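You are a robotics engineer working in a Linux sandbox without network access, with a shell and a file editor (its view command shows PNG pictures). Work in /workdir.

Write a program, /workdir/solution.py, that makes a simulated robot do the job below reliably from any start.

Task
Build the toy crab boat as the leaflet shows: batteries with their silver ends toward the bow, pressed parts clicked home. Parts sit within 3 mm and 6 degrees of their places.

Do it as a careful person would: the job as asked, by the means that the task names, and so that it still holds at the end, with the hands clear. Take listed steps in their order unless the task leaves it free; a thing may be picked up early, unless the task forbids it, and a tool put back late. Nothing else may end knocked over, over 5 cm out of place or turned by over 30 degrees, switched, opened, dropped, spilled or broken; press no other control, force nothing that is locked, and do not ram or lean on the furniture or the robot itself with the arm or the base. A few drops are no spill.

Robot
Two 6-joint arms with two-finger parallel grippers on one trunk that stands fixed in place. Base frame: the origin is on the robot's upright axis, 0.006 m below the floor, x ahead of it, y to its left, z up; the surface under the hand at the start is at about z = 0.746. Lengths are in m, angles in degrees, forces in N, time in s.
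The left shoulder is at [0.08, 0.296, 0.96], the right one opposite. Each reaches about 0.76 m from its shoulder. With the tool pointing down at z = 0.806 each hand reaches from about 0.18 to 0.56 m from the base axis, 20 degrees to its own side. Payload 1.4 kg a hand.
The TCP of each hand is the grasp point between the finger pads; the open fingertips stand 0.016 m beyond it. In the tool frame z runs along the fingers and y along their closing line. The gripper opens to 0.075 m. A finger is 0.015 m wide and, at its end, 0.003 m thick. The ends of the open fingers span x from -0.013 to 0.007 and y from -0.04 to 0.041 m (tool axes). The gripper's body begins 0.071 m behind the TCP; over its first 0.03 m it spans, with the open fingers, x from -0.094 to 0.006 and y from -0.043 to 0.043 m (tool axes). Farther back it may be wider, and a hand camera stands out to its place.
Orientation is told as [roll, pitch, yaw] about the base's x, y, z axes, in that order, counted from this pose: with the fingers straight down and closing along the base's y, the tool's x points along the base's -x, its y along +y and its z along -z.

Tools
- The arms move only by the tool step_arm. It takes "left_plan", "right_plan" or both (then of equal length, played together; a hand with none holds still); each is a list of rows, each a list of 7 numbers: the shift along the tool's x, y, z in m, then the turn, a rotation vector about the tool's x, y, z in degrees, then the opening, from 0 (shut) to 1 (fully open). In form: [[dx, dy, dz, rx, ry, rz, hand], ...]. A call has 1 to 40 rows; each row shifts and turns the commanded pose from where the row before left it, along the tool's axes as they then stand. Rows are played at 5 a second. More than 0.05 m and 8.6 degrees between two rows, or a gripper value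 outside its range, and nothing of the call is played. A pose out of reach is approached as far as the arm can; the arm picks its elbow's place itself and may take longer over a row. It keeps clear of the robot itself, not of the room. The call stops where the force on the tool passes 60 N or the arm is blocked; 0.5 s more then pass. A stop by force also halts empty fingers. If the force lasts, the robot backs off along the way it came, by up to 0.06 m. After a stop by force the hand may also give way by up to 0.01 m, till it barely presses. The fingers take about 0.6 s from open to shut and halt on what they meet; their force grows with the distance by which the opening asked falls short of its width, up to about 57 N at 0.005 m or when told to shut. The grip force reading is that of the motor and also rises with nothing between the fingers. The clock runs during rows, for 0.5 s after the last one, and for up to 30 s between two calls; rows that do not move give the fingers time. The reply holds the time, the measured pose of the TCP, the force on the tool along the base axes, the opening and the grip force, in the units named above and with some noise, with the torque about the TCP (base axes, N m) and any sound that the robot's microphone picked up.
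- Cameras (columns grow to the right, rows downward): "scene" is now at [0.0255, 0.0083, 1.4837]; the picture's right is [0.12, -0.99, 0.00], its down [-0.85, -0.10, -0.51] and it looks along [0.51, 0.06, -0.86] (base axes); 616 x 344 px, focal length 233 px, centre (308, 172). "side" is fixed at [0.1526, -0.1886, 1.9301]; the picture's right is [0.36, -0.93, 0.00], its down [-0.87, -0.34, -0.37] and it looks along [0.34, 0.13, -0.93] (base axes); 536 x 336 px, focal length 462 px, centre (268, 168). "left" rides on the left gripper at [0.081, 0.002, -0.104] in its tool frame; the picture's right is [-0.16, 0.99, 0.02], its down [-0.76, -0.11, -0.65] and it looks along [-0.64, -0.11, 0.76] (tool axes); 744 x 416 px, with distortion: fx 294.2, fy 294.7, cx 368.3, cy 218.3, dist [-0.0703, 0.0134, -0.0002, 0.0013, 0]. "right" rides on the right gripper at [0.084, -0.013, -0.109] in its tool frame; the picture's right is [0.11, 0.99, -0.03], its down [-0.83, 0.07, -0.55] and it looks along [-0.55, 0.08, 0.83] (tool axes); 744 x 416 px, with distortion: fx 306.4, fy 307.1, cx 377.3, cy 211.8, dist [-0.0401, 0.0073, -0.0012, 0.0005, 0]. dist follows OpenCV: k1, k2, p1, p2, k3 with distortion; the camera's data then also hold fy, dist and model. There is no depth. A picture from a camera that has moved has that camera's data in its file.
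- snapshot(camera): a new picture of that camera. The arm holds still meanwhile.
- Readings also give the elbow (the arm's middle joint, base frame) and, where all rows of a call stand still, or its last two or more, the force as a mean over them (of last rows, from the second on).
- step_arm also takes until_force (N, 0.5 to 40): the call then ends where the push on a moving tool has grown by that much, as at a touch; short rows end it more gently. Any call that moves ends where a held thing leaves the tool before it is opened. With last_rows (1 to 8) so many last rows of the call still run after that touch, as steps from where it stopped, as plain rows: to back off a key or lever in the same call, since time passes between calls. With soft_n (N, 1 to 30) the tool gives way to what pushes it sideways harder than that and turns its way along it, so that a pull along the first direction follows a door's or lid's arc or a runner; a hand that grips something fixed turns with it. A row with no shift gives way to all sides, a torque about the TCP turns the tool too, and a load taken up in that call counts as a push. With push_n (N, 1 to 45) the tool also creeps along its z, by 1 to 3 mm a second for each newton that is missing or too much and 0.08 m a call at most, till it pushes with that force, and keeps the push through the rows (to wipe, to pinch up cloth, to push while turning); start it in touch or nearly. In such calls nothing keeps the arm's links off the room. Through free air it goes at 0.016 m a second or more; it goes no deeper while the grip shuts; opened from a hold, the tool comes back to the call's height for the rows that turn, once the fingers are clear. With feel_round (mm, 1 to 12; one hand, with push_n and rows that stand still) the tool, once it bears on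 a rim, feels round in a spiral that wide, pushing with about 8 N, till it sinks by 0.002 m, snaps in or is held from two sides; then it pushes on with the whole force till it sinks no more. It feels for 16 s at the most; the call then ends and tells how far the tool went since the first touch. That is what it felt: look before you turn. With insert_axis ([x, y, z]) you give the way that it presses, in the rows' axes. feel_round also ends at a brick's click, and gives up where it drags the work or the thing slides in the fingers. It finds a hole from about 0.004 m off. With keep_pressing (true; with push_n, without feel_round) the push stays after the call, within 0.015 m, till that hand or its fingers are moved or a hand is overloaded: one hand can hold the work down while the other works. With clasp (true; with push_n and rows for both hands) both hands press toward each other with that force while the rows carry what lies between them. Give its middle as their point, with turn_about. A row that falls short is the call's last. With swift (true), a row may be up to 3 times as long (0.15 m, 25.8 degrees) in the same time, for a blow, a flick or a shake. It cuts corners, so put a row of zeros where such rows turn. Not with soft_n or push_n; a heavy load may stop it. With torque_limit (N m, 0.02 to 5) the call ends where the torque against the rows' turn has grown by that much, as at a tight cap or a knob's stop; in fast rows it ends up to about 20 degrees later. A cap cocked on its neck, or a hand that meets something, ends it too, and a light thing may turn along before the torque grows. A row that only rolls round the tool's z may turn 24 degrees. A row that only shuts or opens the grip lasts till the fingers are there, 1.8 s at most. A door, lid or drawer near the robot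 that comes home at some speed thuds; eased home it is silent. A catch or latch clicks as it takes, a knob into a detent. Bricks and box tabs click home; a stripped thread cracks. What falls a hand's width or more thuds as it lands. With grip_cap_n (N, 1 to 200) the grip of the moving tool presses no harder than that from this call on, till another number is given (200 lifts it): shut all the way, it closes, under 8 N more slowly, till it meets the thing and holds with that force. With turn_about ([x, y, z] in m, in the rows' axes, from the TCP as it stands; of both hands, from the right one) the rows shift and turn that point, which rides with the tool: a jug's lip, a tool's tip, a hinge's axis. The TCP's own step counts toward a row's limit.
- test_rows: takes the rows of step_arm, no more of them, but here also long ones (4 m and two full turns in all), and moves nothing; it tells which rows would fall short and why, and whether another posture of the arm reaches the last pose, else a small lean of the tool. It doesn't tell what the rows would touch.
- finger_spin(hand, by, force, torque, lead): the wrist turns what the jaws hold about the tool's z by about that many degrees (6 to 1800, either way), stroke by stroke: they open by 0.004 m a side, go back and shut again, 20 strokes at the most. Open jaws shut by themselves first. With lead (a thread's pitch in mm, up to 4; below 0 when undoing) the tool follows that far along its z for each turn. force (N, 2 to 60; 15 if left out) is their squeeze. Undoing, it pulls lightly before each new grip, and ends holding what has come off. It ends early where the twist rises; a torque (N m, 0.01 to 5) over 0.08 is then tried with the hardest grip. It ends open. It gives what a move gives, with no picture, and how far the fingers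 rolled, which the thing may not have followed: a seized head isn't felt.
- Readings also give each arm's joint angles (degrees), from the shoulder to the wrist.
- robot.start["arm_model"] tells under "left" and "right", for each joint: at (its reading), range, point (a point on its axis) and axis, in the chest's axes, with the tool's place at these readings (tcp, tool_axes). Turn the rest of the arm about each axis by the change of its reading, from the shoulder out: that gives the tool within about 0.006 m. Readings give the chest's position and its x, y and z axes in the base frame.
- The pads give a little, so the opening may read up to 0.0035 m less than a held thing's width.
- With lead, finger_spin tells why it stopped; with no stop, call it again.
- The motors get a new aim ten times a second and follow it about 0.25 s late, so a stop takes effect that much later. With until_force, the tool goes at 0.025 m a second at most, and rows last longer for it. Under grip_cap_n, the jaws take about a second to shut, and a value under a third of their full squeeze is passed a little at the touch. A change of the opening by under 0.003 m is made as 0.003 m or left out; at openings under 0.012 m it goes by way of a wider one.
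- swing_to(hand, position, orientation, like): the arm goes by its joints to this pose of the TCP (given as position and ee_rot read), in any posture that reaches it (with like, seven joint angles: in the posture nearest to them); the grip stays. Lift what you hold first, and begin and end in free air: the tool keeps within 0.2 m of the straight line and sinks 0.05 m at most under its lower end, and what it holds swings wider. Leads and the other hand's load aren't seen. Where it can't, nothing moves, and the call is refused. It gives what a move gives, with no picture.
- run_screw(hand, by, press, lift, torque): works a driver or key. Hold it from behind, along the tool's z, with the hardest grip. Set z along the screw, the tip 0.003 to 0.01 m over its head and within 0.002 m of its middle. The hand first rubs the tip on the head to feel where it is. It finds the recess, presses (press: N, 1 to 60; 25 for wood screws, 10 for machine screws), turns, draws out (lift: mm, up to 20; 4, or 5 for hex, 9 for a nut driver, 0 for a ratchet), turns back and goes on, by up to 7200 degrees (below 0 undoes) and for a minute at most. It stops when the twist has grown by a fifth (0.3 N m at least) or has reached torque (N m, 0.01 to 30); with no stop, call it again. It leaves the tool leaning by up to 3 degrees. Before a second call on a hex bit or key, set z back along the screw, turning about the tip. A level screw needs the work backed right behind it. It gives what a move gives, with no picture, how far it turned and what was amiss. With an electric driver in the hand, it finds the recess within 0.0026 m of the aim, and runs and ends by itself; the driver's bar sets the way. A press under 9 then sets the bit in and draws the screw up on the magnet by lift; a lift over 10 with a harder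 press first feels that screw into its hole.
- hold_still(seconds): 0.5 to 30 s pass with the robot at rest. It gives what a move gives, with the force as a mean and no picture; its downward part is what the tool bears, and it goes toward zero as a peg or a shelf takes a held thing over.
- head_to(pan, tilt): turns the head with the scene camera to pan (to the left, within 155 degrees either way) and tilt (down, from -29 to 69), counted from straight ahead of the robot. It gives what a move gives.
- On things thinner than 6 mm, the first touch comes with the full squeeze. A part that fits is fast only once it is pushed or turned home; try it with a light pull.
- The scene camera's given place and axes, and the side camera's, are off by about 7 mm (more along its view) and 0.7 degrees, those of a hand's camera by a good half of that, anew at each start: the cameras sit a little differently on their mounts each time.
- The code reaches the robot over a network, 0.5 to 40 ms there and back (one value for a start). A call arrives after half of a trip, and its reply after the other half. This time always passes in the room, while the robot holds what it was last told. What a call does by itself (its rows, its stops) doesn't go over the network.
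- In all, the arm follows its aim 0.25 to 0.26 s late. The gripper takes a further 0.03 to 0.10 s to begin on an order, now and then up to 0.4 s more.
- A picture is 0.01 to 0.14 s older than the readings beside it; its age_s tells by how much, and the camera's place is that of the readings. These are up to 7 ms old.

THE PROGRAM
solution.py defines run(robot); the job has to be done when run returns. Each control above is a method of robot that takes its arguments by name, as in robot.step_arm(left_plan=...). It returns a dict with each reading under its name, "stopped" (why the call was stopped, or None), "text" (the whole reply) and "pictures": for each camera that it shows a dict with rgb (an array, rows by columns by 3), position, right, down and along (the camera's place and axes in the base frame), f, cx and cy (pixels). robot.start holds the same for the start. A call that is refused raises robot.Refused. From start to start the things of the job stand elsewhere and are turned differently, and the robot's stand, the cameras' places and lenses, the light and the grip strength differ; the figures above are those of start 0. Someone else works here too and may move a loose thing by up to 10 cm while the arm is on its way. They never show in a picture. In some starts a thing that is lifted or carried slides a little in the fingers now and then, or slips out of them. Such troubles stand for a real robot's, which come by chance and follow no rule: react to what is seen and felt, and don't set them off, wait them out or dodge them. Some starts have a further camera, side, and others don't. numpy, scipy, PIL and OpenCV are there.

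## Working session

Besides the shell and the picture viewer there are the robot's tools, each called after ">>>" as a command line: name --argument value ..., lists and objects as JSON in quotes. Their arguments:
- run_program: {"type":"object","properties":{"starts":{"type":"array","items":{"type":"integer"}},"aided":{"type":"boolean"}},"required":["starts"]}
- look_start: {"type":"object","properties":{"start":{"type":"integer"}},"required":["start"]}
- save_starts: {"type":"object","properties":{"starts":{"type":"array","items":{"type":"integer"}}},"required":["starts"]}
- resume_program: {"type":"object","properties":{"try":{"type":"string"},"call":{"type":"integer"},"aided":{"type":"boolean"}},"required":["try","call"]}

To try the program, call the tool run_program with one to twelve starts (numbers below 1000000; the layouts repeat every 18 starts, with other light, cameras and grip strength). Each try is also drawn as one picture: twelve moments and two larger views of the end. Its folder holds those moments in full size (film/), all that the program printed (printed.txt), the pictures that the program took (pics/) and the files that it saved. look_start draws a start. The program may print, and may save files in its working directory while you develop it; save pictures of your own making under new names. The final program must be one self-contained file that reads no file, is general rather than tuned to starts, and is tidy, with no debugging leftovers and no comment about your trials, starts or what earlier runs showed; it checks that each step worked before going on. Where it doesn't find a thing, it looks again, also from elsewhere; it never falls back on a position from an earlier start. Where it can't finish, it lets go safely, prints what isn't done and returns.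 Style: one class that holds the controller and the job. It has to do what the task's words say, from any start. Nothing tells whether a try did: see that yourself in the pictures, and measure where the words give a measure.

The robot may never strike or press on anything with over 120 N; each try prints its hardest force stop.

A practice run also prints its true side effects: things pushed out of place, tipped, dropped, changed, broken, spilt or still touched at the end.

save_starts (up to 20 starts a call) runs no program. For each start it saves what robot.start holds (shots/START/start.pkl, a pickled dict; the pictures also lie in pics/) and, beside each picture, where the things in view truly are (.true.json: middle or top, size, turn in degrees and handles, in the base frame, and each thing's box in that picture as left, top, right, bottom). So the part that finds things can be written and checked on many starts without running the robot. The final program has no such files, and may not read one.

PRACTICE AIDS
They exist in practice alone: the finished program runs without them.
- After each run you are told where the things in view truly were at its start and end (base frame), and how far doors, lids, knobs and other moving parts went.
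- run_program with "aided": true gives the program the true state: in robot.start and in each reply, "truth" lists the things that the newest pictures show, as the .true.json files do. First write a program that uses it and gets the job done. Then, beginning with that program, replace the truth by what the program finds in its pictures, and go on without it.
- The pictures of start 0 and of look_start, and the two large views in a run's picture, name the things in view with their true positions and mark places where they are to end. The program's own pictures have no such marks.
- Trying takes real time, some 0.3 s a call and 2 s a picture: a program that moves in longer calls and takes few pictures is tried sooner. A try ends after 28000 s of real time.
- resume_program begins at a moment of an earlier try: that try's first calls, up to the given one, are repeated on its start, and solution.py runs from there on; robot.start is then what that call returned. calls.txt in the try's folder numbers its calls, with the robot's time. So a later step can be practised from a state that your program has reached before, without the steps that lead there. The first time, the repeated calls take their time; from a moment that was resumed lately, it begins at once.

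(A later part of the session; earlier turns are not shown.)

View /workdir/dev/v.png

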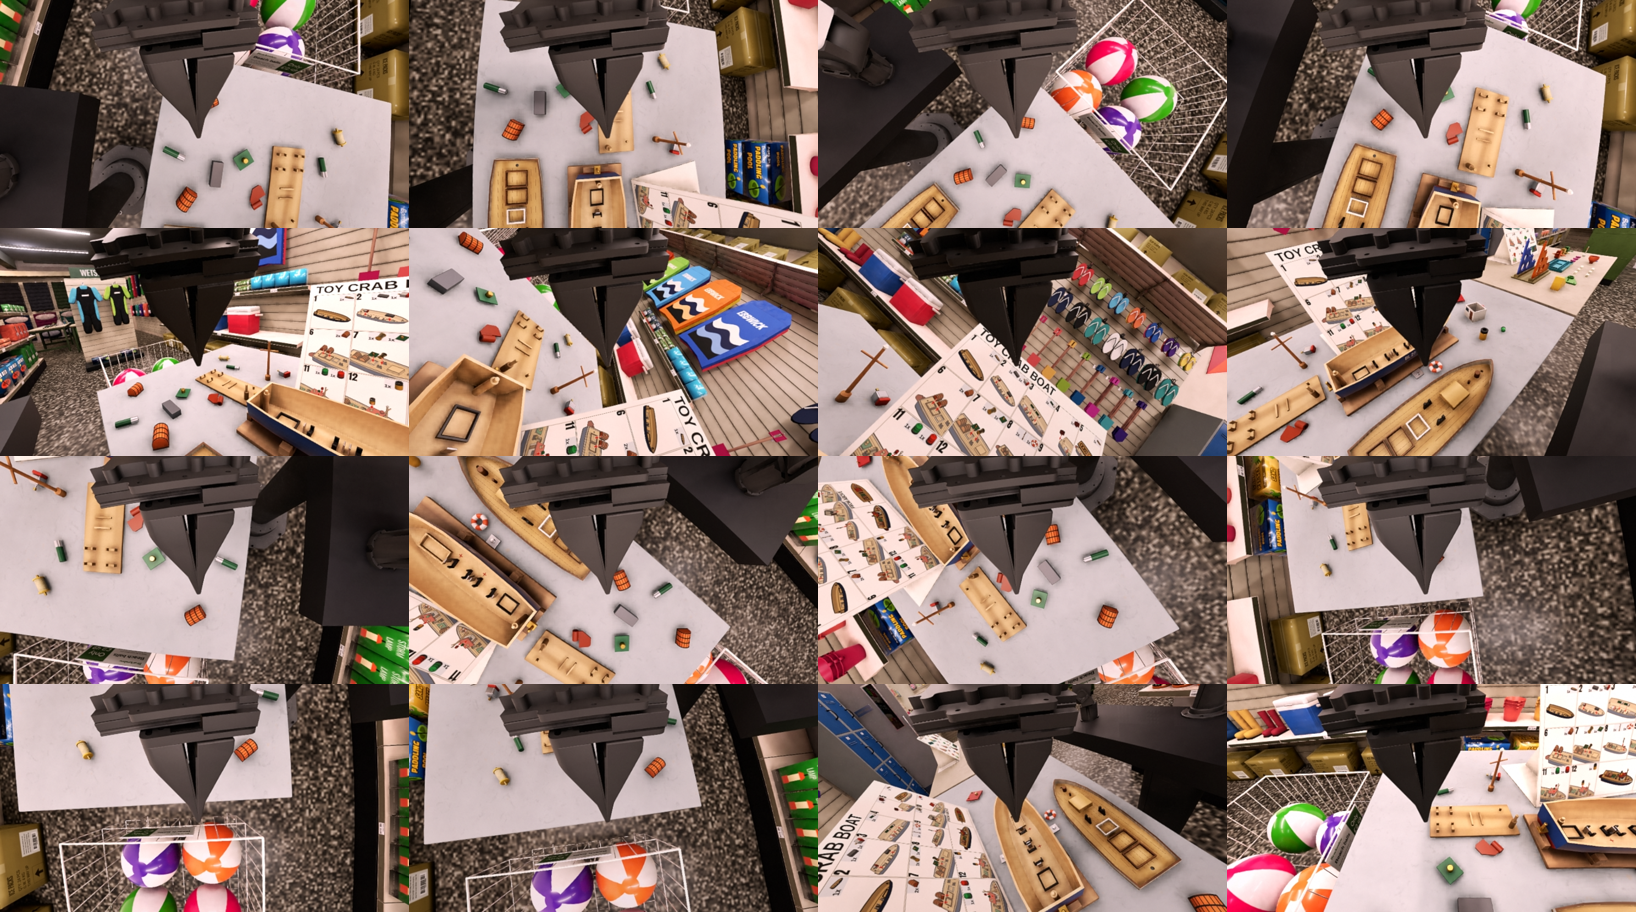

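>>> run_program --starts '[0,1,2,3,4,5,6,7,8,10,11,12]' --aided true

```text
start 0: the program ran to its end; ended at 101 s after 70 calls; force stops 0; side effects: none; picture: runs/013_start0/film.png
truly, at the start (base frame, m): ballast bar middle [0.644, 0.384, 0.754], turned 24.0 degrees; toy creel middle [0.693, 0.491, 0.76], turned 111.0 degrees; toy creel middle [0.281, 0.197, 0.76], turned 159.0 degrees; fish hatch middle [0.452, 0.214, 0.756], turned -97.0 degrees; winch drum middle [0.446, 0.352, 0.757], turned -23.0 degrees; wheelhouse middle [0.705, -0.082, 0.768], turned -152.0 degrees; smoke stack middle [0.356, -0.349, 0.764], turned 6.0 degrees; boat mast middle [0.435, 0.487, 0.815], turned 26.0 degrees; life ring middle [0.535, -0.385, 0.751], turned -4.0 degrees; boat rudder middle [0.35, 0.44, 0.768], turned 59.0 degrees; battery middle [0.35, 0.228, 0.753], turned -126.0 degrees; battery middle [0.32, 0.346, 0.753], turned -154.0 degrees; boat motor middle [0.425, 0.106, 0.755], turned -41.0 degrees; boat deck middle [0.348, -0.051, 0.759], turned 101.0 degrees; cabin roof middle [0.722, -0.496, 0.758], turned 48.0 degrees; red side light middle [0.52, -0.256, 0.753], turned -20.0 degrees
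truly, at the end (base frame, m): ballast bar middle [0.644, 0.384, 0.754], turned 24.0 degrees; toy creel middle [0.693, 0.491, 0.76], turned 111.0 degrees; toy creel middle [0.281, 0.197, 0.76], turned 159.0 degrees; fish hatch middle [0.452, 0.214, 0.756], turned -97.0 degrees; winch drum middle [0.446, 0.352, 0.757], turned -23.0 degrees; wheelhouse middle [0.705, -0.082, 0.768], turned -152.0 degrees; smoke stack middle [0.356, -0.349, 0.764], turned 6.0 degrees; boat mast middle [0.435, 0.487, 0.815], turned 26.0 degrees; life ring middle [0.535, -0.385, 0.751], turned -4.0 degrees; boat rudder middle [0.35, 0.44, 0.768], turned 59.0 degrees; battery middle [0.35, 0.228, 0.753], turned -126.0 degrees; battery middle [0.32, 0.346, 0.753], turned -154.0 degrees; boat motor middle [0.425, 0.106, 0.755], turned -41.0 degrees; boat deck middle [0.348, -0.051, 0.759], turned 101.0 degrees; cabin roof middle [0.722, -0.496, 0.758], turned 48.0 degrees; red side light middle [0.52, -0.256, 0.753], turned -20.0 degrees

start 1: the program ran to its end; ended at 100 s after 70 calls; force stops 0; side effects: none; picture: runs/013_start1/film.png
truly, at the start (base frame, m): ballast bar middle [0.488, -0.444, 0.751], turned 54.0 degrees; toy creel middle [0.325, 0.269, 0.756], turned 65.0 degrees; toy creel middle [0.491, -0.531, 0.756], turned 58.0 degrees; fish hatch middle [0.642, -0.266, 0.753], turned -163.0 degrees; winch drum middle [0.412, 0.267, 0.754], turned 108.0 degrees; wheelhouse middle [0.39, -0.346, 0.764], turned 121.0 degrees; smoke stack middle [0.657, -0.459, 0.76], turned 49.0 degrees; boat mast middle [0.619, 0.112, 0.81], turned -134.0 degrees; life ring middle [0.599, 0.455, 0.748], turned 56.0 degrees; boat rudder middle [0.482, 0.211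, 0.772], turned -50.0 degrees; battery middle [0.601, 0.044, 0.75], turned -29.0 degrees; battery middle [0.626, 0.346, 0.75], turned 13.0 degrees; boat motor middle [0.453, 0.417, 0.752], turned 84.0 degrees; boat deck middle [0.347, -0.056, 0.755], turned -88.0 degrees; cabin roof middle [0.369, 0.33, 0.754], turned 118.0 degrees; red side light middle [0.385, 0.177, 0.749], turned 29.0 degrees
truly, at the end (base frame, m): ballast bar middle [0.488, -0.444, 0.751], turned 54.0 degrees; toy creel middle [0.325, 0.269, 0.756], turned 65.0 degrees; toy creel middle [0.491, -0.531, 0.756], turned 58.0 degrees; fish hatch middle [0.642, -0.266, 0.753], turned -163.0 degrees; winch drum middle [0.412, 0.267, 0.754], turned 108.0 degrees; wheelhouse middle [0.39, -0.346, 0.764], turned 121.0 degrees; smoke stack middle [0.657, -0.459, 0.76], turned 49.0 degrees; boat mast middle [0.619, 0.112, 0.81], turned -134.0 degrees; life ring middle [0.599, 0.455, 0.748], turned 56.0 degrees; boat rudder middle [0.482, 0.211, 0.772], turned -50.0 degrees; battery middle [0.601, 0.044, 0.75], turned -29.0 degrees; battery middle [0.626, 0.346, 0.75], turned 13.0 degrees; boat motor middle [0.453, 0.417, 0.752], turned 84.0 degrees; boat deck middle [0.347, -0.056, 0.755], turned -88.0 degrees; cabin roof middle [0.369, 0.33, 0.754], turned 118.0 degrees; red side light middle [0.385, 0.177, 0.749], turned 29.0 degrees

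start 2: the program ran to its end; ended at 99 s after 70 calls; force stops 0; side effects: none; picture: runs/013_start2/film.png
truly, at the start (base frame, m): ballast bar middle [0.374, 0.302, 0.754], turned 81.0 degrees; toy creel middle [0.426, -0.222, 0.759], turned 179.0 degrees; toy creel middle [0.238, 0.522, 0.759], turned 175.0 degrees; fish hatch middle [0.251, 0.455, 0.756], turned 2.0 degrees; winch drum middle [0.672, 0.237, 0.757], turned 111.0 degrees; wheelhouse middle [0.698, -0.143, 0.767], turned 168.0 degrees; smoke stack middle [0.545, -0.231, 0.764], turned 75.0 degrees; boat mast middle [0.321, 0.37, 0.815], turned 116.0 degrees; life ring middle [0.434, -0.353, 0.751], turned -46.0 degrees; boat rudder middle [0.596, 0.445, 0.767], turned -50.0 degrees; battery middle [0.312, 0.29, 0.753], turned 94.0 degrees; battery middle [0.417, 0.534, 0.753], turned -176.0 degrees; boat motor middle [0.443, 0.304, 0.755], turned -165.0 degrees; boat deck middle [0.37, 0.049, 0.758], turned -73.0 degrees; cabin roof middle [0.356, 0.439, 0.758], turned 177.0 degrees; red side light middle [0.61, -0.259, 0.752], turned -91.0 degrees
truly, at the end (base frame, m): ballast bar middle [0.374, 0.302, 0.754], turned 81.0 degrees; toy creel middle [0.426, -0.222, 0.759], turned 179.0 degrees; toy creel middle [0.238, 0.522, 0.759], turned 175.0 degrees; fish hatch middle [0.251, 0.455, 0.756], turned 2.0 degrees; winch drum middle [0.672, 0.237, 0.757], turned 111.0 degrees; wheelhouse middle [0.698, -0.143, 0.767], turned 168.0 degrees; smoke stack middle [0.545, -0.231, 0.764], turned 75.0 degrees; boat mast middle [0.321, 0.37, 0.815], turned 116.0 degrees; life ring middle [0.434, -0.353, 0.751], turned -46.0 degrees; boat rudder middle [0.596, 0.445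, 0.767], turned -50.0 degrees; battery middle [0.312, 0.29, 0.753], turned 94.0 degrees; battery middle [0.417, 0.534, 0.753], turned -176.0 degrees; boat motor middle [0.443, 0.304, 0.755], turned -165.0 degrees; boat deck middle [0.37, 0.049, 0.758], turned -73.0 degrees; cabin roof middle [0.356, 0.439, 0.758], turned 177.0 degrees; red side light middle [0.61, -0.259, 0.752], turned -91.0 degrees

start 3: the program ran to its end; ended at 101 s after 70 calls; force stops 0; side effects: none; picture: runs/013_start3/film.png
truly, at the start (base frame, m): ballast bar middle [0.497, 0.19, 0.756], turned 72.0 degrees; toy creel middle [0.364, 0.424, 0.761], turned -90.0 degrees; toy creel middle [0.36, 0.27, 0.761], turned -122.0 degrees; fish hatch middle [0.435, 0.189, 0.758], turned -8.0 degrees; winch drum middle [0.668, 0.135, 0.759], turned 89.0 degrees; wheelhouse middle [0.7, -0.26, 0.77], turned 138.0 degrees; smoke stack middle [0.433, -0.323, 0.766], turned -31.0 degrees; boat mast middle [0.699, -0.023, 0.819], turned -86.0 degrees; life ring middle [0.419, -0.526, 0.753], turned 103.0 degrees; boat rudder middle [0.613, 0.381, 0.779], turned -1.0 degrees; battery middle [0.682, 0.418, 0.755], turned -22.0 degrees; battery middle [0.514, 0.288, 0.755], turned -42.0 degrees; boat motor middle [0.322, 0.185, 0.757], turned 139.0 degrees; boat deck middle [0.39, -0.063, 0.76], turned -89.0 degrees; cabin roof middle [0.604, -0.355, 0.76], turned 11.0 degrees; red side light middle [0.542, -0.469, 0.754], turned 79.0 degrees
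truly, at the end (base frame, m): ballast bar middle [0.497, 0.19, 0.756], turned 72.0 degrees; toy creel middle [0.364, 0.424, 0.761], turned -90.0 degrees; toy creel middle [0.36, 0.27, 0.761], turned -122.0 degrees; fish hatch middle [0.435, 0.189, 0.758], turned -8.0 degrees; winch drum middle [0.668, 0.135, 0.759], turned 89.0 degrees; wheelhouse middle [0.7, -0.26, 0.77], turned 138.0 degrees; smoke stack middle [0.433, -0.323, 0.766], turned -31.0 degrees; boat mast middle [0.699, -0.023, 0.819], turned -86.0 degrees; life ring middle [0.419, -0.526, 0.753], turned 103.0 degrees; boat rudder middle [0.613, 0.381, 0.779], turned -1.0 degrees; battery middle [0.682, 0.418, 0.755], turned -22.0 degrees; battery middle [0.514, 0.288, 0.755], turned -42.0 degrees; boat motor middle [0.322, 0.185, 0.757], turned 139.0 degrees; boat deck middle [0.39, -0.063, 0.76], turned -89.0 degrees; cabin roof middle [0.604, -0.355, 0.76], turned 11.0 degrees; red side light middle [0.542, -0.469, 0.754], turned 79.0 degrees

start 4: the program ran to its end; ended at 100 s after 70 calls; force stops 0; side effects: none; picture: runs/013_start4/film.png
truly, at the start (base frame, m): ballast bar middle [0.379, 0.305, 0.744], turned -123.0 degrees; toy creel middle [0.598, 0.55, 0.749], turned -57.0 degrees; toy creel middle [0.322, 0.39, 0.749], turned 32.0 degrees; fish hatch middle [0.374, 0.175, 0.746], turned -115.0 degrees; winch drum middle [0.443, 0.242, 0.747], turned 39.0 degrees; wheelhouse middle [0.714, -0.223, 0.757], turned -60.0 degrees; smoke stack middle [0.471, -0.365, 0.754], turned -113.0 degrees; boat mast middle [0.574, 0.397, 0.81], turned 36.0 degrees; life ring middle [0.532, -0.304, 0.741], turned 51.0 degrees; boat rudder middle [0.461, 0.318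, 0.757], turned -97.0 degrees; battery middle [0.35, 0.237, 0.743], turned -146.0 degrees; battery middle [0.63, 0.433, 0.743], turned -11.0 degrees; boat motor middle [0.529, 0.224, 0.745], turned 31.0 degrees; boat deck middle [0.403, -0.051, 0.748], turned -70.0 degrees; cabin roof middle [0.535, -0.521, 0.748], turned -176.0 degrees; red side light middle [0.624, -0.352, 0.743], turned -128.0 degrees
truly, at the end (base frame, m): ballast bar middle [0.379, 0.305, 0.744], turned -123.0 degrees; toy creel middle [0.598, 0.55, 0.749], turned -57.0 degrees; toy creel middle [0.322, 0.39, 0.749], turned 32.0 degrees; fish hatch middle [0.374, 0.175, 0.746], turned -115.0 degrees; winch drum middle [0.443, 0.242, 0.747], turned 39.0 degrees; wheelhouse middle [0.714, -0.223, 0.757], turned -60.0 degrees; smoke stack middle [0.471, -0.365, 0.754], turned -113.0 degrees; boat mast middle [0.574, 0.397, 0.81], turned 36.0 degrees; life ring middle [0.532, -0.304, 0.741], turned 51.0 degrees; boat rudder middle [0.461, 0.318, 0.757], turned -97.0 degrees; battery middle [0.35, 0.237, 0.743], turned -146.0 degrees; battery middle [0.63, 0.433, 0.743], turned -11.0 degrees; boat motor middle [0.529, 0.224, 0.745], turned 31.0 degrees; boat deck middle [0.403, -0.051, 0.748], turned -70.0 degrees; cabin roof middle [0.535, -0.521, 0.748], turned -176.0 degrees; red side light middle [0.624, -0.352, 0.743], turned -128.0 degrees

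start 5: the program ran to its end; ended at 102 s after 70 calls; force stops 0; side effects: none; picture: runs/013_start5/film.png
truly, at the start (base frame, m): ballast bar middle [0.662, -0.022, 0.743], turned -72.0 degrees; toy creel middle [0.334, 0.213, 0.748], turned 180.0 degrees; toy creel middle [0.717, 0.404, 0.748], turned 33.0 degrees; fish hatch middle [0.348, 0.335, 0.745], turned -9.0 degrees; winch drum middle [0.664, 0.076, 0.746], turned 86.0 degrees; wheelhouse middle [0.705, -0.238, 0.757], turned 174.0 degrees; smoke stack middle [0.459, -0.207, 0.753], turned -3.0 degrees; boat mast middle [0.399, 0.121, 0.805], turned -114.0 degrees; life ring middle [0.407, -0.427, 0.739], turned 153.0 degrees; boat rudder middle [0.423, 0.252, 0.757], turned -12.0 degrees; battery middle [0.706, 0.303, 0.742], turned -178.0 degrees; battery middle [0.705, 0.238, 0.742], turned 45.0 degrees; boat motor middle [0.479, 0.17, 0.744], turned -82.0 degrees; boat deck middle [0.361, -0.121, 0.747], turned -89.0 degrees; cabin roof middle [0.462, -0.606, 0.746], turned 141.0 degrees; red side light middle [0.505, -0.426, 0.741], turned -130.0 degrees
truly, at the end (base frame, m): ballast bar middle [0.662, -0.022, 0.743], turned -72.0 degrees; toy creel middle [0.334, 0.213, 0.748], turned 180.0 degrees; toy creel middle [0.717, 0.404, 0.748], turned 33.0 degrees; fish hatch middle [0.348, 0.335, 0.745], turned -9.0 degrees; winch drum middle [0.664, 0.076, 0.746], turned 86.0 degrees; wheelhouse middle [0.705, -0.238, 0.757], turned 174.0 degrees; smoke stack middle [0.459, -0.207, 0.753], turned -3.0 degrees; boat mast middle [0.399, 0.121, 0.805], turned -114.0 degrees; life ring middle [0.407, -0.427, 0.739], turned 153.0 degrees; boat rudder middle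 [0.423, 0.252, 0.757], turned -12.0 degrees; battery middle [0.706, 0.303, 0.742], turned -178.0 degrees; battery middle [0.705, 0.238, 0.742], turned 45.0 degrees; boat motor middle [0.479, 0.17, 0.744], turned -82.0 degrees; boat deck middle [0.361, -0.121, 0.747], turned -89.0 degrees; cabin roof middle [0.462, -0.606, 0.746], turned 141.0 degrees; red side light middle [0.505, -0.426, 0.741], turned -130.0 degrees

start 6: the program ran to its end; ended at 100 s after 70 calls; force stops 0; side effects: none; picture: runs/013_start6/film.png
truly, at the start (base frame, m): ballast bar middle [0.409, 0.324, 0.739], turned 131.0 degrees; toy creel middle [0.311, 0.378, 0.744], turned -127.0 degrees; toy creel middle [0.428, -0.479, 0.744], turned -136.0 degrees; fish hatch middle [0.316, 0.163, 0.741], turned -107.0 degrees; winch drum middle [0.689, 0.356, 0.742], turned 66.0 degrees; wheelhouse middle [0.659, -0.067, 0.752], turned 19.0 degrees; smoke stack middle [0.281, 0.533, 0.748], turned -55.0 degrees; boat mast middle [0.641, 0.54, 0.796], turned -51.0 degrees; life ring middle [0.479, -0.248, 0.736], turned 30.0 degrees; boat rudder middle [0.42, 0.513, 0.752], turned 90.0 degrees; battery middle [0.648, 0.181, 0.738], turned 60.0 degrees; battery middle [0.489, 0.424, 0.738], turned 15.0 degrees; boat motor middle [0.597, -0.449, 0.74], turned -132.0 degrees; boat deck middle [0.365, -0.032, 0.743], turned 89.0 degrees; cabin roof middle [0.617, -0.301, 0.743], turned 105.0 degrees; red side light middle [0.533, -0.191, 0.738], turned -38.0 degrees
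truly, at the end (base frame, m): ballast bar middle [0.409, 0.324, 0.739], turned 131.0 degrees; toy creel middle [0.311, 0.378, 0.744], turned -127.0 degrees; toy creel middle [0.428, -0.479, 0.744], turned -136.0 degrees; fish hatch middle [0.316, 0.163, 0.741], turned -107.0 degrees; winch drum middle [0.689, 0.356, 0.742], turned 66.0 degrees; wheelhouse middle [0.659, -0.067, 0.752], turned 19.0 degrees; smoke stack middle [0.281, 0.533, 0.748], turned -55.0 degrees; boat mast middle [0.641, 0.54, 0.796], turned -51.0 degrees; life ring middle [0.479, -0.248, 0.736], turned 30.0 degrees; boat rudder middle [0.42, 0.513, 0.752], turned 90.0 degrees; battery middle [0.648, 0.181, 0.738], turned 60.0 degrees; battery middle [0.489, 0.424, 0.738], turned 15.0 degrees; boat motor middle [0.597, -0.449, 0.74], turned -132.0 degrees; boat deck middle [0.365, -0.032, 0.743], turned 89.0 degrees; cabin roof middle [0.617, -0.301, 0.743], turned 105.0 degrees; red side light middle [0.533, -0.191, 0.738], turned -38.0 degrees

start 7: the program ran to its end; ended at 100 s after 70 calls; force stops 0; side effects: none; picture: runs/013_start7/film.png
truly, at the start (base frame, m): ballast bar middle [0.39, 0.388, 0.752], turned 42.0 degrees; toy creel middle [0.267, 0.287, 0.757], turned -113.0 degrees; toy creel middle [0.458, 0.156, 0.757], turned -146.0 degrees; fish hatch middle [0.343, 0.111, 0.754], turned 61.0 degrees; winch drum middle [0.655, 0.349, 0.755], turned 68.0 degrees; wheelhouse middle [0.624, -0.593, 0.766], turned -179.0 degrees; smoke stack middle [0.536, -0.432, 0.762], turned -119.0 degrees; boat mast middle [0.645, 0.417, 0.815], turned 39.0 degrees; life ring middle [0.427, -0.435, 0.749], turned -16.0 degrees; boat rudder middle [0.372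, 0.208, 0.766], turned 10.0 degrees; battery middle [0.523, 0.089, 0.751], turned -24.0 degrees; battery middle [0.641, 0.116, 0.751], turned 174.0 degrees; boat motor middle [0.403, 0.261, 0.753], turned -137.0 degrees; boat deck middle [0.384, -0.154, 0.756], turned -82.0 degrees; cabin roof middle [0.49, -0.552, 0.756], turned -123.0 degrees; red side light middle [0.707, -0.381, 0.75], turned -162.0 degrees
truly, at the end (base frame, m): ballast bar middle [0.39, 0.388, 0.752], turned 42.0 degrees; toy creel middle [0.267, 0.287, 0.757], turned -113.0 degrees; toy creel middle [0.458, 0.156, 0.757], turned -146.0 degrees; fish hatch middle [0.343, 0.111, 0.754], turned 61.0 degrees; winch drum middle [0.655, 0.349, 0.755], turned 68.0 degrees; wheelhouse middle [0.624, -0.593, 0.766], turned -179.0 degrees; smoke stack middle [0.536, -0.432, 0.762], turned -119.0 degrees; boat mast middle [0.645, 0.417, 0.815], turned 39.0 degrees; life ring middle [0.427, -0.435, 0.749], turned -16.0 degrees; boat rudder middle [0.372, 0.208, 0.766], turned 10.0 degrees; battery middle [0.523, 0.089, 0.751], turned -24.0 degrees; battery middle [0.641, 0.116, 0.751], turned 174.0 degrees; boat motor middle [0.403, 0.261, 0.753], turned -137.0 degrees; boat deck middle [0.384, -0.154, 0.756], turned -82.0 degrees; cabin roof middle [0.49, -0.552, 0.756], turned -123.0 degrees; red side light middle [0.707, -0.381, 0.75], turned -162.0 degrees

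start 8: the program ran to its end; ended at 102 s after 70 calls; force stops 0; side effects: none; picture: runs/013_start8/film.png
truly, at the start (base frame, m): ballast bar middle [0.397, 0.022, 0.753], turned -112.0 degrees; toy creel middle [0.383, -0.669, 0.758], turned -129.0 degrees; toy creel middle [0.373, 0.364, 0.758], turned 163.0 degrees; fish hatch middle [0.321, 0.293, 0.755], turned -119.0 degrees; winch drum middle [0.653, 0.045, 0.756], turned 157.0 degrees; wheelhouse middle [0.323, -0.539, 0.765], turned 79.0 degrees; smoke stack middle [0.66, -0.447, 0.762], turned -31.0 degrees; boat mast middle [0.465, 0.283, 0.807], turned 122.0 degrees; life ring middle [0.406, -0.483, 0.75], turned -37.0 degrees; boat rudder middle [0.4, 0.208, 0.765], turned 174.0 degrees; battery middle [0.61, 0.226, 0.759], turned 179.0 degrees; battery middle [0.394, 0.264, 0.752], turned -163.0 degrees; boat motor middle [0.34, 0.213, 0.754], turned -71.0 degrees; boat deck middle [0.383, -0.223, 0.757], turned -84.0 degrees; cabin roof middle [0.475, 0.114, 0.756], turned -14.0 degrees; red side light middle [0.504, -0.438, 0.751], turned -44.0 degrees
truly, at the end (base frame, m): ballast bar middle [0.397, 0.022, 0.753], turned -112.0 degrees; toy creel middle [0.383, -0.669, 0.758], turned -129.0 degrees; toy creel middle [0.373, 0.364, 0.758], turned 163.0 degrees; fish hatch middle [0.321, 0.293, 0.755], turned -119.0 degrees; winch drum middle [0.653, 0.045, 0.756], turned 157.0 degrees; wheelhouse middle [0.323, -0.539, 0.765], turned 79.0 degrees; smoke stack middle [0.66, -0.447, 0.762], turned -31.0 degrees; boat mast middle [0.465, 0.283, 0.807], turned 122.0 degrees; life ring middle [0.406, -0.483, 0.75], turned -37.0 degrees; boat rudder middle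 [0.4, 0.208, 0.765], turned 174.0 degrees; battery middle [0.61, 0.226, 0.759], turned 179.0 degrees; battery middle [0.394, 0.264, 0.752], turned -163.0 degrees; boat motor middle [0.34, 0.213, 0.754], turned -71.0 degrees; boat deck middle [0.383, -0.223, 0.757], turned -84.0 degrees; cabin roof middle [0.475, 0.114, 0.756], turned -14.0 degrees; red side light middle [0.504, -0.438, 0.751], turned -44.0 degrees

start 10: the program ran to its end; ended at 100 s after 70 calls; force stops 0; side effects: none; picture: runs/013_start10/film.png
truly, at the start (base frame, m): ballast bar middle [0.564, 0.084, 0.745], turned 178.0 degrees; toy creel middle [0.493, 0.27, 0.75], turned -150.0 degrees; toy creel middle [0.577, 0.396, 0.75], turned -159.0 degrees; fish hatch middle [0.305, -0.567, 0.747], turned -171.0 degrees; winch drum middle [0.482, 0.389, 0.748], turned -41.0 degrees; wheelhouse middle [0.227, -0.449, 0.759], turned -45.0 degrees; smoke stack middle [0.391, -0.206, 0.755], turned -10.0 degrees; boat mast middle [0.588, 0.22, 0.816], turned -4.0 degrees; life ring middle [0.247, -0.367, 0.742], turned 95.0 degrees; boat rudder middle [0.503, 0.203, 0.759], turned -54.0 degrees; battery middle [0.64, 0.342, 0.749], turned 107.0 degrees; battery middle [0.743, 0.233, 0.744], turned 62.0 degrees; boat motor middle [0.439, 0.193, 0.746], turned 1.0 degrees; boat deck middle [0.318, -0.054, 0.749], turned -104.0 degrees; cabin roof middle [0.352, -0.418, 0.749], turned 120.0 degrees; red side light middle [0.45, -0.51, 0.743], turned -158.0 degrees
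truly, at the end (base frame, m): ballast bar middle [0.564, 0.084, 0.745], turned 178.0 degrees; toy creel middle [0.493, 0.27, 0.75], turned -150.0 degrees; toy creel middle [0.577, 0.396, 0.75], turned -159.0 degrees; fish hatch middle [0.305, -0.567, 0.747], turned -171.0 degrees; winch drum middle [0.482, 0.389, 0.748], turned -41.0 degrees; wheelhouse middle [0.227, -0.449, 0.759], turned -45.0 degrees; smoke stack middle [0.391, -0.206, 0.755], turned -10.0 degrees; boat mast middle [0.588, 0.22, 0.816], turned -4.0 degrees; life ring middle [0.247, -0.367, 0.742], turned 95.0 degrees; boat rudder middle [0.503, 0.203, 0.759], turned -54.0 degrees; battery middle [0.64, 0.342, 0.749], turned 107.0 degrees; battery middle [0.743, 0.233, 0.744], turned 62.0 degrees; boat motor middle [0.439, 0.193, 0.746], turned 1.0 degrees; boat deck middle [0.318, -0.054, 0.749], turned -104.0 degrees; cabin roof middle [0.352, -0.418, 0.749], turned 120.0 degrees; red side light middle [0.45, -0.51, 0.743], turned -158.0 degrees

start 11: the program ran to its end; ended at 99 s after 70 calls; force stops 0; side effects: none; picture: runs/013_start11/film.png
truly, at the start (base frame, m): ballast bar middle [0.447, -0.079, 0.752], turned -120.0 degrees; toy creel middle [0.606, -0.711, 0.757], turned 161.0 degrees; toy creel middle [0.615, 0.183, 0.757], turned -12.0 degrees; fish hatch middle [0.404, 0.028, 0.754], turned -40.0 degrees; winch drum middle [0.771, 0.061, 0.755], turned 23.0 degrees; wheelhouse middle [0.456, 0.211, 0.765], turned 102.0 degrees; smoke stack middle [0.222, -0.521, 0.761], turned -68.0 degrees; boat mast middle [0.668, -0.06, 0.808], turned -75.0 degrees; life ring middle [0.257, -0.668, 0.749], turned -117.0 degrees; boat rudder middle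 [0.52, 0.082, 0.765], turned 83.0 degrees; battery middle [0.462, -0.019, 0.751], turned 160.0 degrees; battery middle [0.735, -0.128, 0.751], turned -103.0 degrees; boat motor middle [0.346, 0.098, 0.753], turned -168.0 degrees; boat deck middle [0.296, -0.298, 0.756], turned -108.0 degrees; cabin roof middle [0.528, -0.432, 0.756], turned 110.0 degrees; red side light middle [0.26, -0.524, 0.751], turned 85.0 degrees
truly, at the end (base frame, m): ballast bar middle [0.447, -0.079, 0.752], turned -120.0 degrees; toy creel middle [0.606, -0.711, 0.757], turned 161.0 degrees; toy creel middle [0.615, 0.183, 0.757], turned -12.0 degrees; fish hatch middle [0.404, 0.028, 0.754], turned -40.0 degrees; winch drum middle [0.771, 0.061, 0.755], turned 23.0 degrees; wheelhouse middle [0.456, 0.211, 0.765], turned 102.0 degrees; smoke stack middle [0.222, -0.521, 0.761], turned -68.0 degrees; boat mast middle [0.668, -0.06, 0.808], turned -75.0 degrees; life ring middle [0.257, -0.668, 0.749], turned -117.0 degrees; boat rudder middle [0.52, 0.082, 0.765], turned 83.0 degrees; battery middle [0.462, -0.019, 0.751], turned 160.0 degrees; battery middle [0.735, -0.128, 0.751], turned -103.0 degrees; boat motor middle [0.346, 0.098, 0.753], turned -168.0 degrees; boat deck middle [0.296, -0.298, 0.756], turned -108.0 degrees; cabin roof middle [0.528, -0.432, 0.756], turned 110.0 degrees; red side light middle [0.26, -0.524, 0.751], turned 85.0 degrees

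start 12: the program ran to its end; ended at 100 s after 70 calls; force stops 0; side effects: none; picture: runs/013_start12/film.png
truly, at the start (base frame, m): ballast bar middle [0.547, 0.322, 0.75], turned -35.0 degrees; toy creel middle [0.343, 0.213, 0.755], turned -18.0 degrees; toy creel middle [0.323, 0.267, 0.755], turned -65.0 degrees; fish hatch middle [0.292, 0.113, 0.752], turned 79.0 degrees; winch drum middle [0.524, 0.159, 0.761], turned 97.0 degrees; wheelhouse middle [0.385, -0.537, 0.763], turned 17.0 degrees; smoke stack middle [0.476, -0.63, 0.759], turned -75.0 degrees; boat mast middle [0.405, 0.245, 0.808], turned 80.0 degrees; life ring middle [0.479, -0.458, 0.747], turned 161.0 degrees; boat rudder middle [0.678, 0.123, 0.763], turned 10.0 degrees; battery middle [0.687, 0.232, 0.749], turned 110.0 degrees; battery middle [0.617, -0.006, 0.749], turned 53.0 degrees; boat motor middle [0.548, -0.565, 0.751], turned -7.0 degrees; boat deck middle [0.347, -0.139, 0.754], turned -96.0 degrees; cabin roof middle [0.558, -0.495, 0.753], turned -155.0 degrees; red side light middle [0.357, -0.392, 0.748], turned -60.0 degrees
truly, at the end (base frame, m): ballast bar middle [0.547, 0.322, 0.75], turned -35.0 degrees; toy creel middle [0.343, 0.213, 0.755], turned -18.0 degrees; toy creel middle [0.323, 0.267, 0.755], turned -65.0 degrees; fish hatch middle [0.292, 0.113, 0.752], turned 79.0 degrees; winch drum middle [0.524, 0.159, 0.761], turned 97.0 degrees; wheelhouse middle [0.385, -0.537, 0.763], turned 17.0 degrees; smoke stack middle [0.476, -0.63, 0.759], turned -75.0 degrees; boat mast middle [0.405, 0.245, 0.808], turned 80.0 degrees; life ring middle [0.479, -0.458, 0.747], turned 161.0 degrees; boat rudder middle [0.678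, 0.123, 0.763], turned 10.0 degrees; battery middle [0.687, 0.232, 0.749], turned 110.0 degrees; battery middle [0.617, -0.006, 0.749], turned 53.0 degrees; boat motor middle [0.548, -0.565, 0.751], turned -7.0 degrees; boat deck middle [0.347, -0.139, 0.754], turned -96.0 degrees; cabin roof middle [0.558, -0.495, 0.753], turned -155.0 degrees; green side light middle [0.384, 0.121, 0.748], turned -30.0 degrees
```

>>> run_program --starts '[13,14,15,16,17]' --aided true

```text
start 13: the program ran to its end; ended at 99 s after 70 calls; force stops 0; side effects: none; picture: runs/014_start13/film.png
truly, at the start (base frame, m): ballast bar middle [0.427, 0.179, 0.742], turned -19.0 degrees; toy creel middle [0.613, 0.237, 0.747], turned -147.0 degrees; toy creel middle [0.372, 0.303, 0.747], turned -166.0 degrees; fish hatch middle [0.442, 0.117, 0.744], turned 175.0 degrees; winch drum middle [0.335, 0.106, 0.745], turned -71.0 degrees; wheelhouse middle [0.494, -0.487, 0.755], turned -116.0 degrees; smoke stack middle [0.56, -0.391, 0.751], turned 159.0 degrees; boat mast middle [0.478, 0.413, 0.798], turned -39.0 degrees; life ring middle [0.717, -0.45, 0.739], turned 173.0 degrees; boat rudder middle [0.546, 0.11, 0.755], turned 62.0 degrees; battery middle [0.671, 0.027, 0.741], turned -14.0 degrees; battery middle [0.659, 0.177, 0.741], turned -150.0 degrees; boat motor middle [0.559, 0.4, 0.743], turned -114.0 degrees; boat deck middle [0.372, -0.145, 0.746], turned -86.0 degrees; cabin roof middle [0.688, -0.318, 0.746], turned 50.0 degrees; red side light middle [0.29, -0.244, 0.741], turned 154.0 degrees
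truly, at the end (base frame, m): ballast bar middle [0.427, 0.179, 0.742], turned -19.0 degrees; toy creel middle [0.613, 0.237, 0.747], turned -147.0 degrees; toy creel middle [0.372, 0.303, 0.747], turned -166.0 degrees; fish hatch middle [0.442, 0.117, 0.744], turned 175.0 degrees; winch drum middle [0.335, 0.106, 0.745], turned -71.0 degrees; wheelhouse middle [0.494, -0.487, 0.755], turned -116.0 degrees; smoke stack middle [0.56, -0.391, 0.751], turned 159.0 degrees; boat mast middle [0.478, 0.413, 0.798], turned -39.0 degrees; life ring middle [0.717, -0.45, 0.739], turned 173.0 degrees; boat rudder middle [0.546, 0.11, 0.755], turned 62.0 degrees; battery middle [0.671, 0.027, 0.741], turned -14.0 degrees; battery middle [0.659, 0.177, 0.741], turned -150.0 degrees; boat motor middle [0.559, 0.4, 0.743], turned -114.0 degrees; boat deck middle [0.372, -0.145, 0.746], turned -86.0 degrees; cabin roof middle [0.688, -0.318, 0.746], turned 50.0 degrees; green side light middle [0.716, -0.591, 0.741], turned -21.0 degrees

start 14: the program ran to its end; ended at 100 s after 70 calls; force stops 0; side effects: none; picture: runs/014_start14/film.png
truly, at the start (base frame, m): ballast bar middle [0.505, -0.33, 0.755], turned 43.0 degrees; toy creel middle [0.407, 0.25, 0.761], turned -125.0 degrees; toy creel middle [0.346, 0.171, 0.761], turned -41.0 degrees; fish hatch middle [0.569, -0.482, 0.758], turned 83.0 degrees; winch drum middle [0.606, 0.256, 0.759], turned -107.0 degrees; wheelhouse middle [0.769, -0.444, 0.769], turned 71.0 degrees; smoke stack middle [0.423, -0.4, 0.765], turned 73.0 degrees; boat mast middle [0.604, 0.446, 0.815], turned 121.0 degrees; life ring middle [0.644, -0.479, 0.752], turned -60.0 degrees; boat rudder middle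 [0.638, 0.113, 0.769], turned -82.0 degrees; battery middle [0.262, 0.088, 0.754], turned -7.0 degrees; battery middle [0.42, 0.143, 0.754], turned 30.0 degrees; boat motor middle [0.506, 0.444, 0.757], turned -114.0 degrees; boat deck middle [0.371, -0.185, 0.76], turned -86.0 degrees; cabin roof middle [0.377, 0.388, 0.759], turned 125.0 degrees; red side light middle [0.222, 0.285, 0.754], turned 62.0 degrees
truly, at the end (base frame, m): ballast bar middle [0.505, -0.33, 0.755], turned 43.0 degrees; toy creel middle [0.407, 0.25, 0.761], turned -125.0 degrees; toy creel middle [0.346, 0.171, 0.761], turned -41.0 degrees; fish hatch middle [0.569, -0.482, 0.758], turned 83.0 degrees; winch drum middle [0.606, 0.256, 0.759], turned -107.0 degrees; wheelhouse middle [0.769, -0.444, 0.769], turned 71.0 degrees; smoke stack middle [0.423, -0.4, 0.765], turned 73.0 degrees; boat mast middle [0.604, 0.446, 0.815], turned 121.0 degrees; life ring middle [0.644, -0.479, 0.752], turned -60.0 degrees; boat rudder middle [0.638, 0.113, 0.769], turned -82.0 degrees; battery middle [0.262, 0.088, 0.754], turned -7.0 degrees; battery middle [0.42, 0.143, 0.754], turned 30.0 degrees; boat motor middle [0.506, 0.444, 0.757], turned -114.0 degrees; boat deck middle [0.371, -0.185, 0.76], turned -86.0 degrees; cabin roof middle [0.377, 0.388, 0.759], turned 125.0 degrees; red side light middle [0.222, 0.285, 0.754], turned 62.0 degrees

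start 15: the program ran to its end; ended at 100 s after 70 calls; force stops 0; side effects: none; picture: runs/014_start15/film.png
truly, at the start (base frame, m): ballast bar middle [0.272, 0.219, 0.754], turned 63.0 degrees; toy creel middle [0.649, 0.476, 0.759], turned 110.0 degrees; toy creel middle [0.467, -0.421, 0.759], turned -88.0 degrees; fish hatch middle [0.42, 0.438, 0.756], turned -174.0 degrees; winch drum middle [0.701, 0.279, 0.757], turned 79.0 degrees; wheelhouse middle [0.302, 0.404, 0.767], turned -143.0 degrees; smoke stack middle [0.697, -0.322, 0.764], turned -53.0 degrees; boat mast middle [0.344, 0.19, 0.812], turned -127.0 degrees; life ring middle [0.678, -0.549, 0.752], turned -27.0 degrees; boat rudder middle [0.5, 0.246, 0.767], turned -24.0 degrees; battery middle [0.482, 0.283, 0.754], turned -108.0 degrees; battery middle [0.627, 0.33, 0.754], turned 73.0 degrees; boat motor middle [0.749, -0.206, 0.755], turned 40.0 degrees; boat deck middle [0.398, -0.113, 0.758], turned -82.0 degrees; cabin roof middle [0.551, -0.518, 0.758], turned -60.0 degrees; red side light middle [0.359, -0.363, 0.753], turned -91.0 degrees
truly, at the end (base frame, m): ballast bar middle [0.272, 0.219, 0.754], turned 63.0 degrees; toy creel middle [0.649, 0.476, 0.759], turned 110.0 degrees; toy creel middle [0.467, -0.421, 0.759], turned -88.0 degrees; fish hatch middle [0.42, 0.438, 0.756], turned -174.0 degrees; winch drum middle [0.701, 0.279, 0.757], turned 79.0 degrees; wheelhouse middle [0.302, 0.404, 0.767], turned -143.0 degrees; smoke stack middle [0.697, -0.322, 0.764], turned -53.0 degrees; boat mast middle [0.344, 0.19, 0.812], turned -127.0 degrees; life ring middle [0.678, -0.549, 0.752], turned -27.0 degrees; boat rudder middle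 [0.5, 0.246, 0.767], turned -24.0 degrees; battery middle [0.482, 0.283, 0.754], turned -108.0 degrees; battery middle [0.627, 0.33, 0.754], turned 73.0 degrees; boat motor middle [0.749, -0.206, 0.755], turned 40.0 degrees; boat deck middle [0.398, -0.113, 0.758], turned -82.0 degrees; cabin roof middle [0.551, -0.518, 0.758], turned -60.0 degrees; red side light middle [0.359, -0.363, 0.753], turned -91.0 degrees

start 16: the program ran to its end; ended at 100 s after 70 calls; force stops 0; side effects: none; picture: runs/014_start16/film.png
truly, at the start (base frame, m): ballast bar middle [0.625, 0.119, 0.74], turned 162.0 degrees; toy creel middle [0.427, -0.417, 0.745], turned 104.0 degrees; toy creel middle [0.313, 0.117, 0.745], turned 131.0 degrees; fish hatch middle [0.393, -0.572, 0.742], turned 136.0 degrees; winch drum middle [0.631, 0.394, 0.743], turned 79.0 degrees; wheelhouse middle [0.676, -0.559, 0.753], turned -117.0 degrees; smoke stack middle [0.361, 0.075, 0.749], turned -173.0 degrees; boat mast middle [0.438, 0.295, 0.8], turned 51.0 degrees; life ring middle [0.616, -0.281, 0.737], turned 140.0 degrees; boat rudder middle [0.234, 0.257, 0.753], turned 112.0 degrees; battery middle [0.368, 0.375, 0.739], turned -167.0 degrees; battery middle [0.378, 0.31, 0.739], turned -74.0 degrees; boat motor middle [0.355, 0.175, 0.741], turned 112.0 degrees; boat deck middle [0.353, -0.143, 0.744], turned -90.0 degrees; cabin roof middle [0.683, 0.312, 0.743], turned -124.0 degrees; red side light middle [0.518, -0.577, 0.738], turned 110.0 degrees
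truly, at the end (base frame, m): ballast bar middle [0.625, 0.119, 0.74], turned 162.0 degrees; toy creel middle [0.427, -0.417, 0.745], turned 104.0 degrees; toy creel middle [0.313, 0.117, 0.745], turned 131.0 degrees; fish hatch middle [0.393, -0.572, 0.742], turned 136.0 degrees; winch drum middle [0.631, 0.394, 0.743], turned 79.0 degrees; wheelhouse middle [0.676, -0.559, 0.753], turned -117.0 degrees; smoke stack middle [0.361, 0.075, 0.749], turned -173.0 degrees; boat mast middle [0.438, 0.295, 0.8], turned 51.0 degrees; life ring middle [0.616, -0.281, 0.737], turned 140.0 degrees; boat rudder middle [0.234, 0.257, 0.753], turned 112.0 degrees; battery middle [0.368, 0.375, 0.739], turned -167.0 degrees; battery middle [0.378, 0.31, 0.739], turned -74.0 degrees; boat motor middle [0.355, 0.175, 0.741], turned 112.0 degrees; boat deck middle [0.353, -0.143, 0.744], turned -90.0 degrees; cabin roof middle [0.683, 0.312, 0.743], turned -124.0 degrees; red side light middle [0.518, -0.577, 0.738], turned 110.0 degrees

start 17: the program ran to its end; ended at 100 s after 70 calls; force stops 0; side effects: none; picture: runs/014_start17/film.png
truly, at the start (base frame, m): ballast bar middle [0.344, 0.305, 0.744], turned 72.0 degrees; toy creel middle [0.386, 0.221, 0.749], turned 130.0 degrees; toy creel middle [0.532, 0.28, 0.749], turned -47.0 degrees; fish hatch middle [0.504, 0.205, 0.746], turned -144.0 degrees; winch drum middle [0.694, 0.152, 0.747], turned 177.0 degrees; wheelhouse middle [0.678, -0.246, 0.758], turned 76.0 degrees; smoke stack middle [0.309, -0.137, 0.754], turned -141.0 degrees; boat mast middle [0.51, 0.24, 0.743], turned -130.0 degrees; life ring middle [0.528, -0.266, 0.741], turned -119.0 degrees; boat rudder middle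 [0.59, 0.312, 0.741], turned 101.0 degrees; battery middle [0.46, 0.399, 0.743], turned 62.0 degrees; battery middle [0.683, 0.037, 0.743], turned 113.0 degrees; boat motor middle [0.424, 0.313, 0.745], turned -66.0 degrees; boat deck middle [0.409, -0.083, 0.748], turned -92.0 degrees; cabin roof middle [0.46, -0.402, 0.748], turned -118.0 degrees; red side light middle [0.403, -0.316, 0.743], turned 42.0 degrees
truly, at the end (base frame, m): ballast bar middle [0.344, 0.305, 0.744], turned 72.0 degrees; toy creel middle [0.386, 0.221, 0.749], turned 130.0 degrees; toy creel middle [0.532, 0.28, 0.749], turned -47.0 degrees; fish hatch middle [0.504, 0.205, 0.746], turned -144.0 degrees; winch drum middle [0.694, 0.152, 0.747], turned 177.0 degrees; wheelhouse middle [0.678, -0.246, 0.758], turned 76.0 degrees; smoke stack middle [0.309, -0.137, 0.754], turned -141.0 degrees; boat mast middle [0.51, 0.24, 0.743], turned -130.0 degrees; life ring middle [0.528, -0.266, 0.741], turned -119.0 degrees; boat rudder middle [0.59, 0.312, 0.741], turned 101.0 degrees; battery middle [0.46, 0.399, 0.743], turned 62.0 degrees; battery middle [0.683, 0.037, 0.743], turned 113.0 degrees; boat motor middle [0.424, 0.313, 0.745], turned -66.0 degrees; boat deck middle [0.409, -0.083, 0.748], turned -92.0 degrees; cabin roof middle [0.46, -0.402, 0.748], turned -118.0 degrees; green side light middle [0.586, -0.461, 0.743], turned -145.0 degrees
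```

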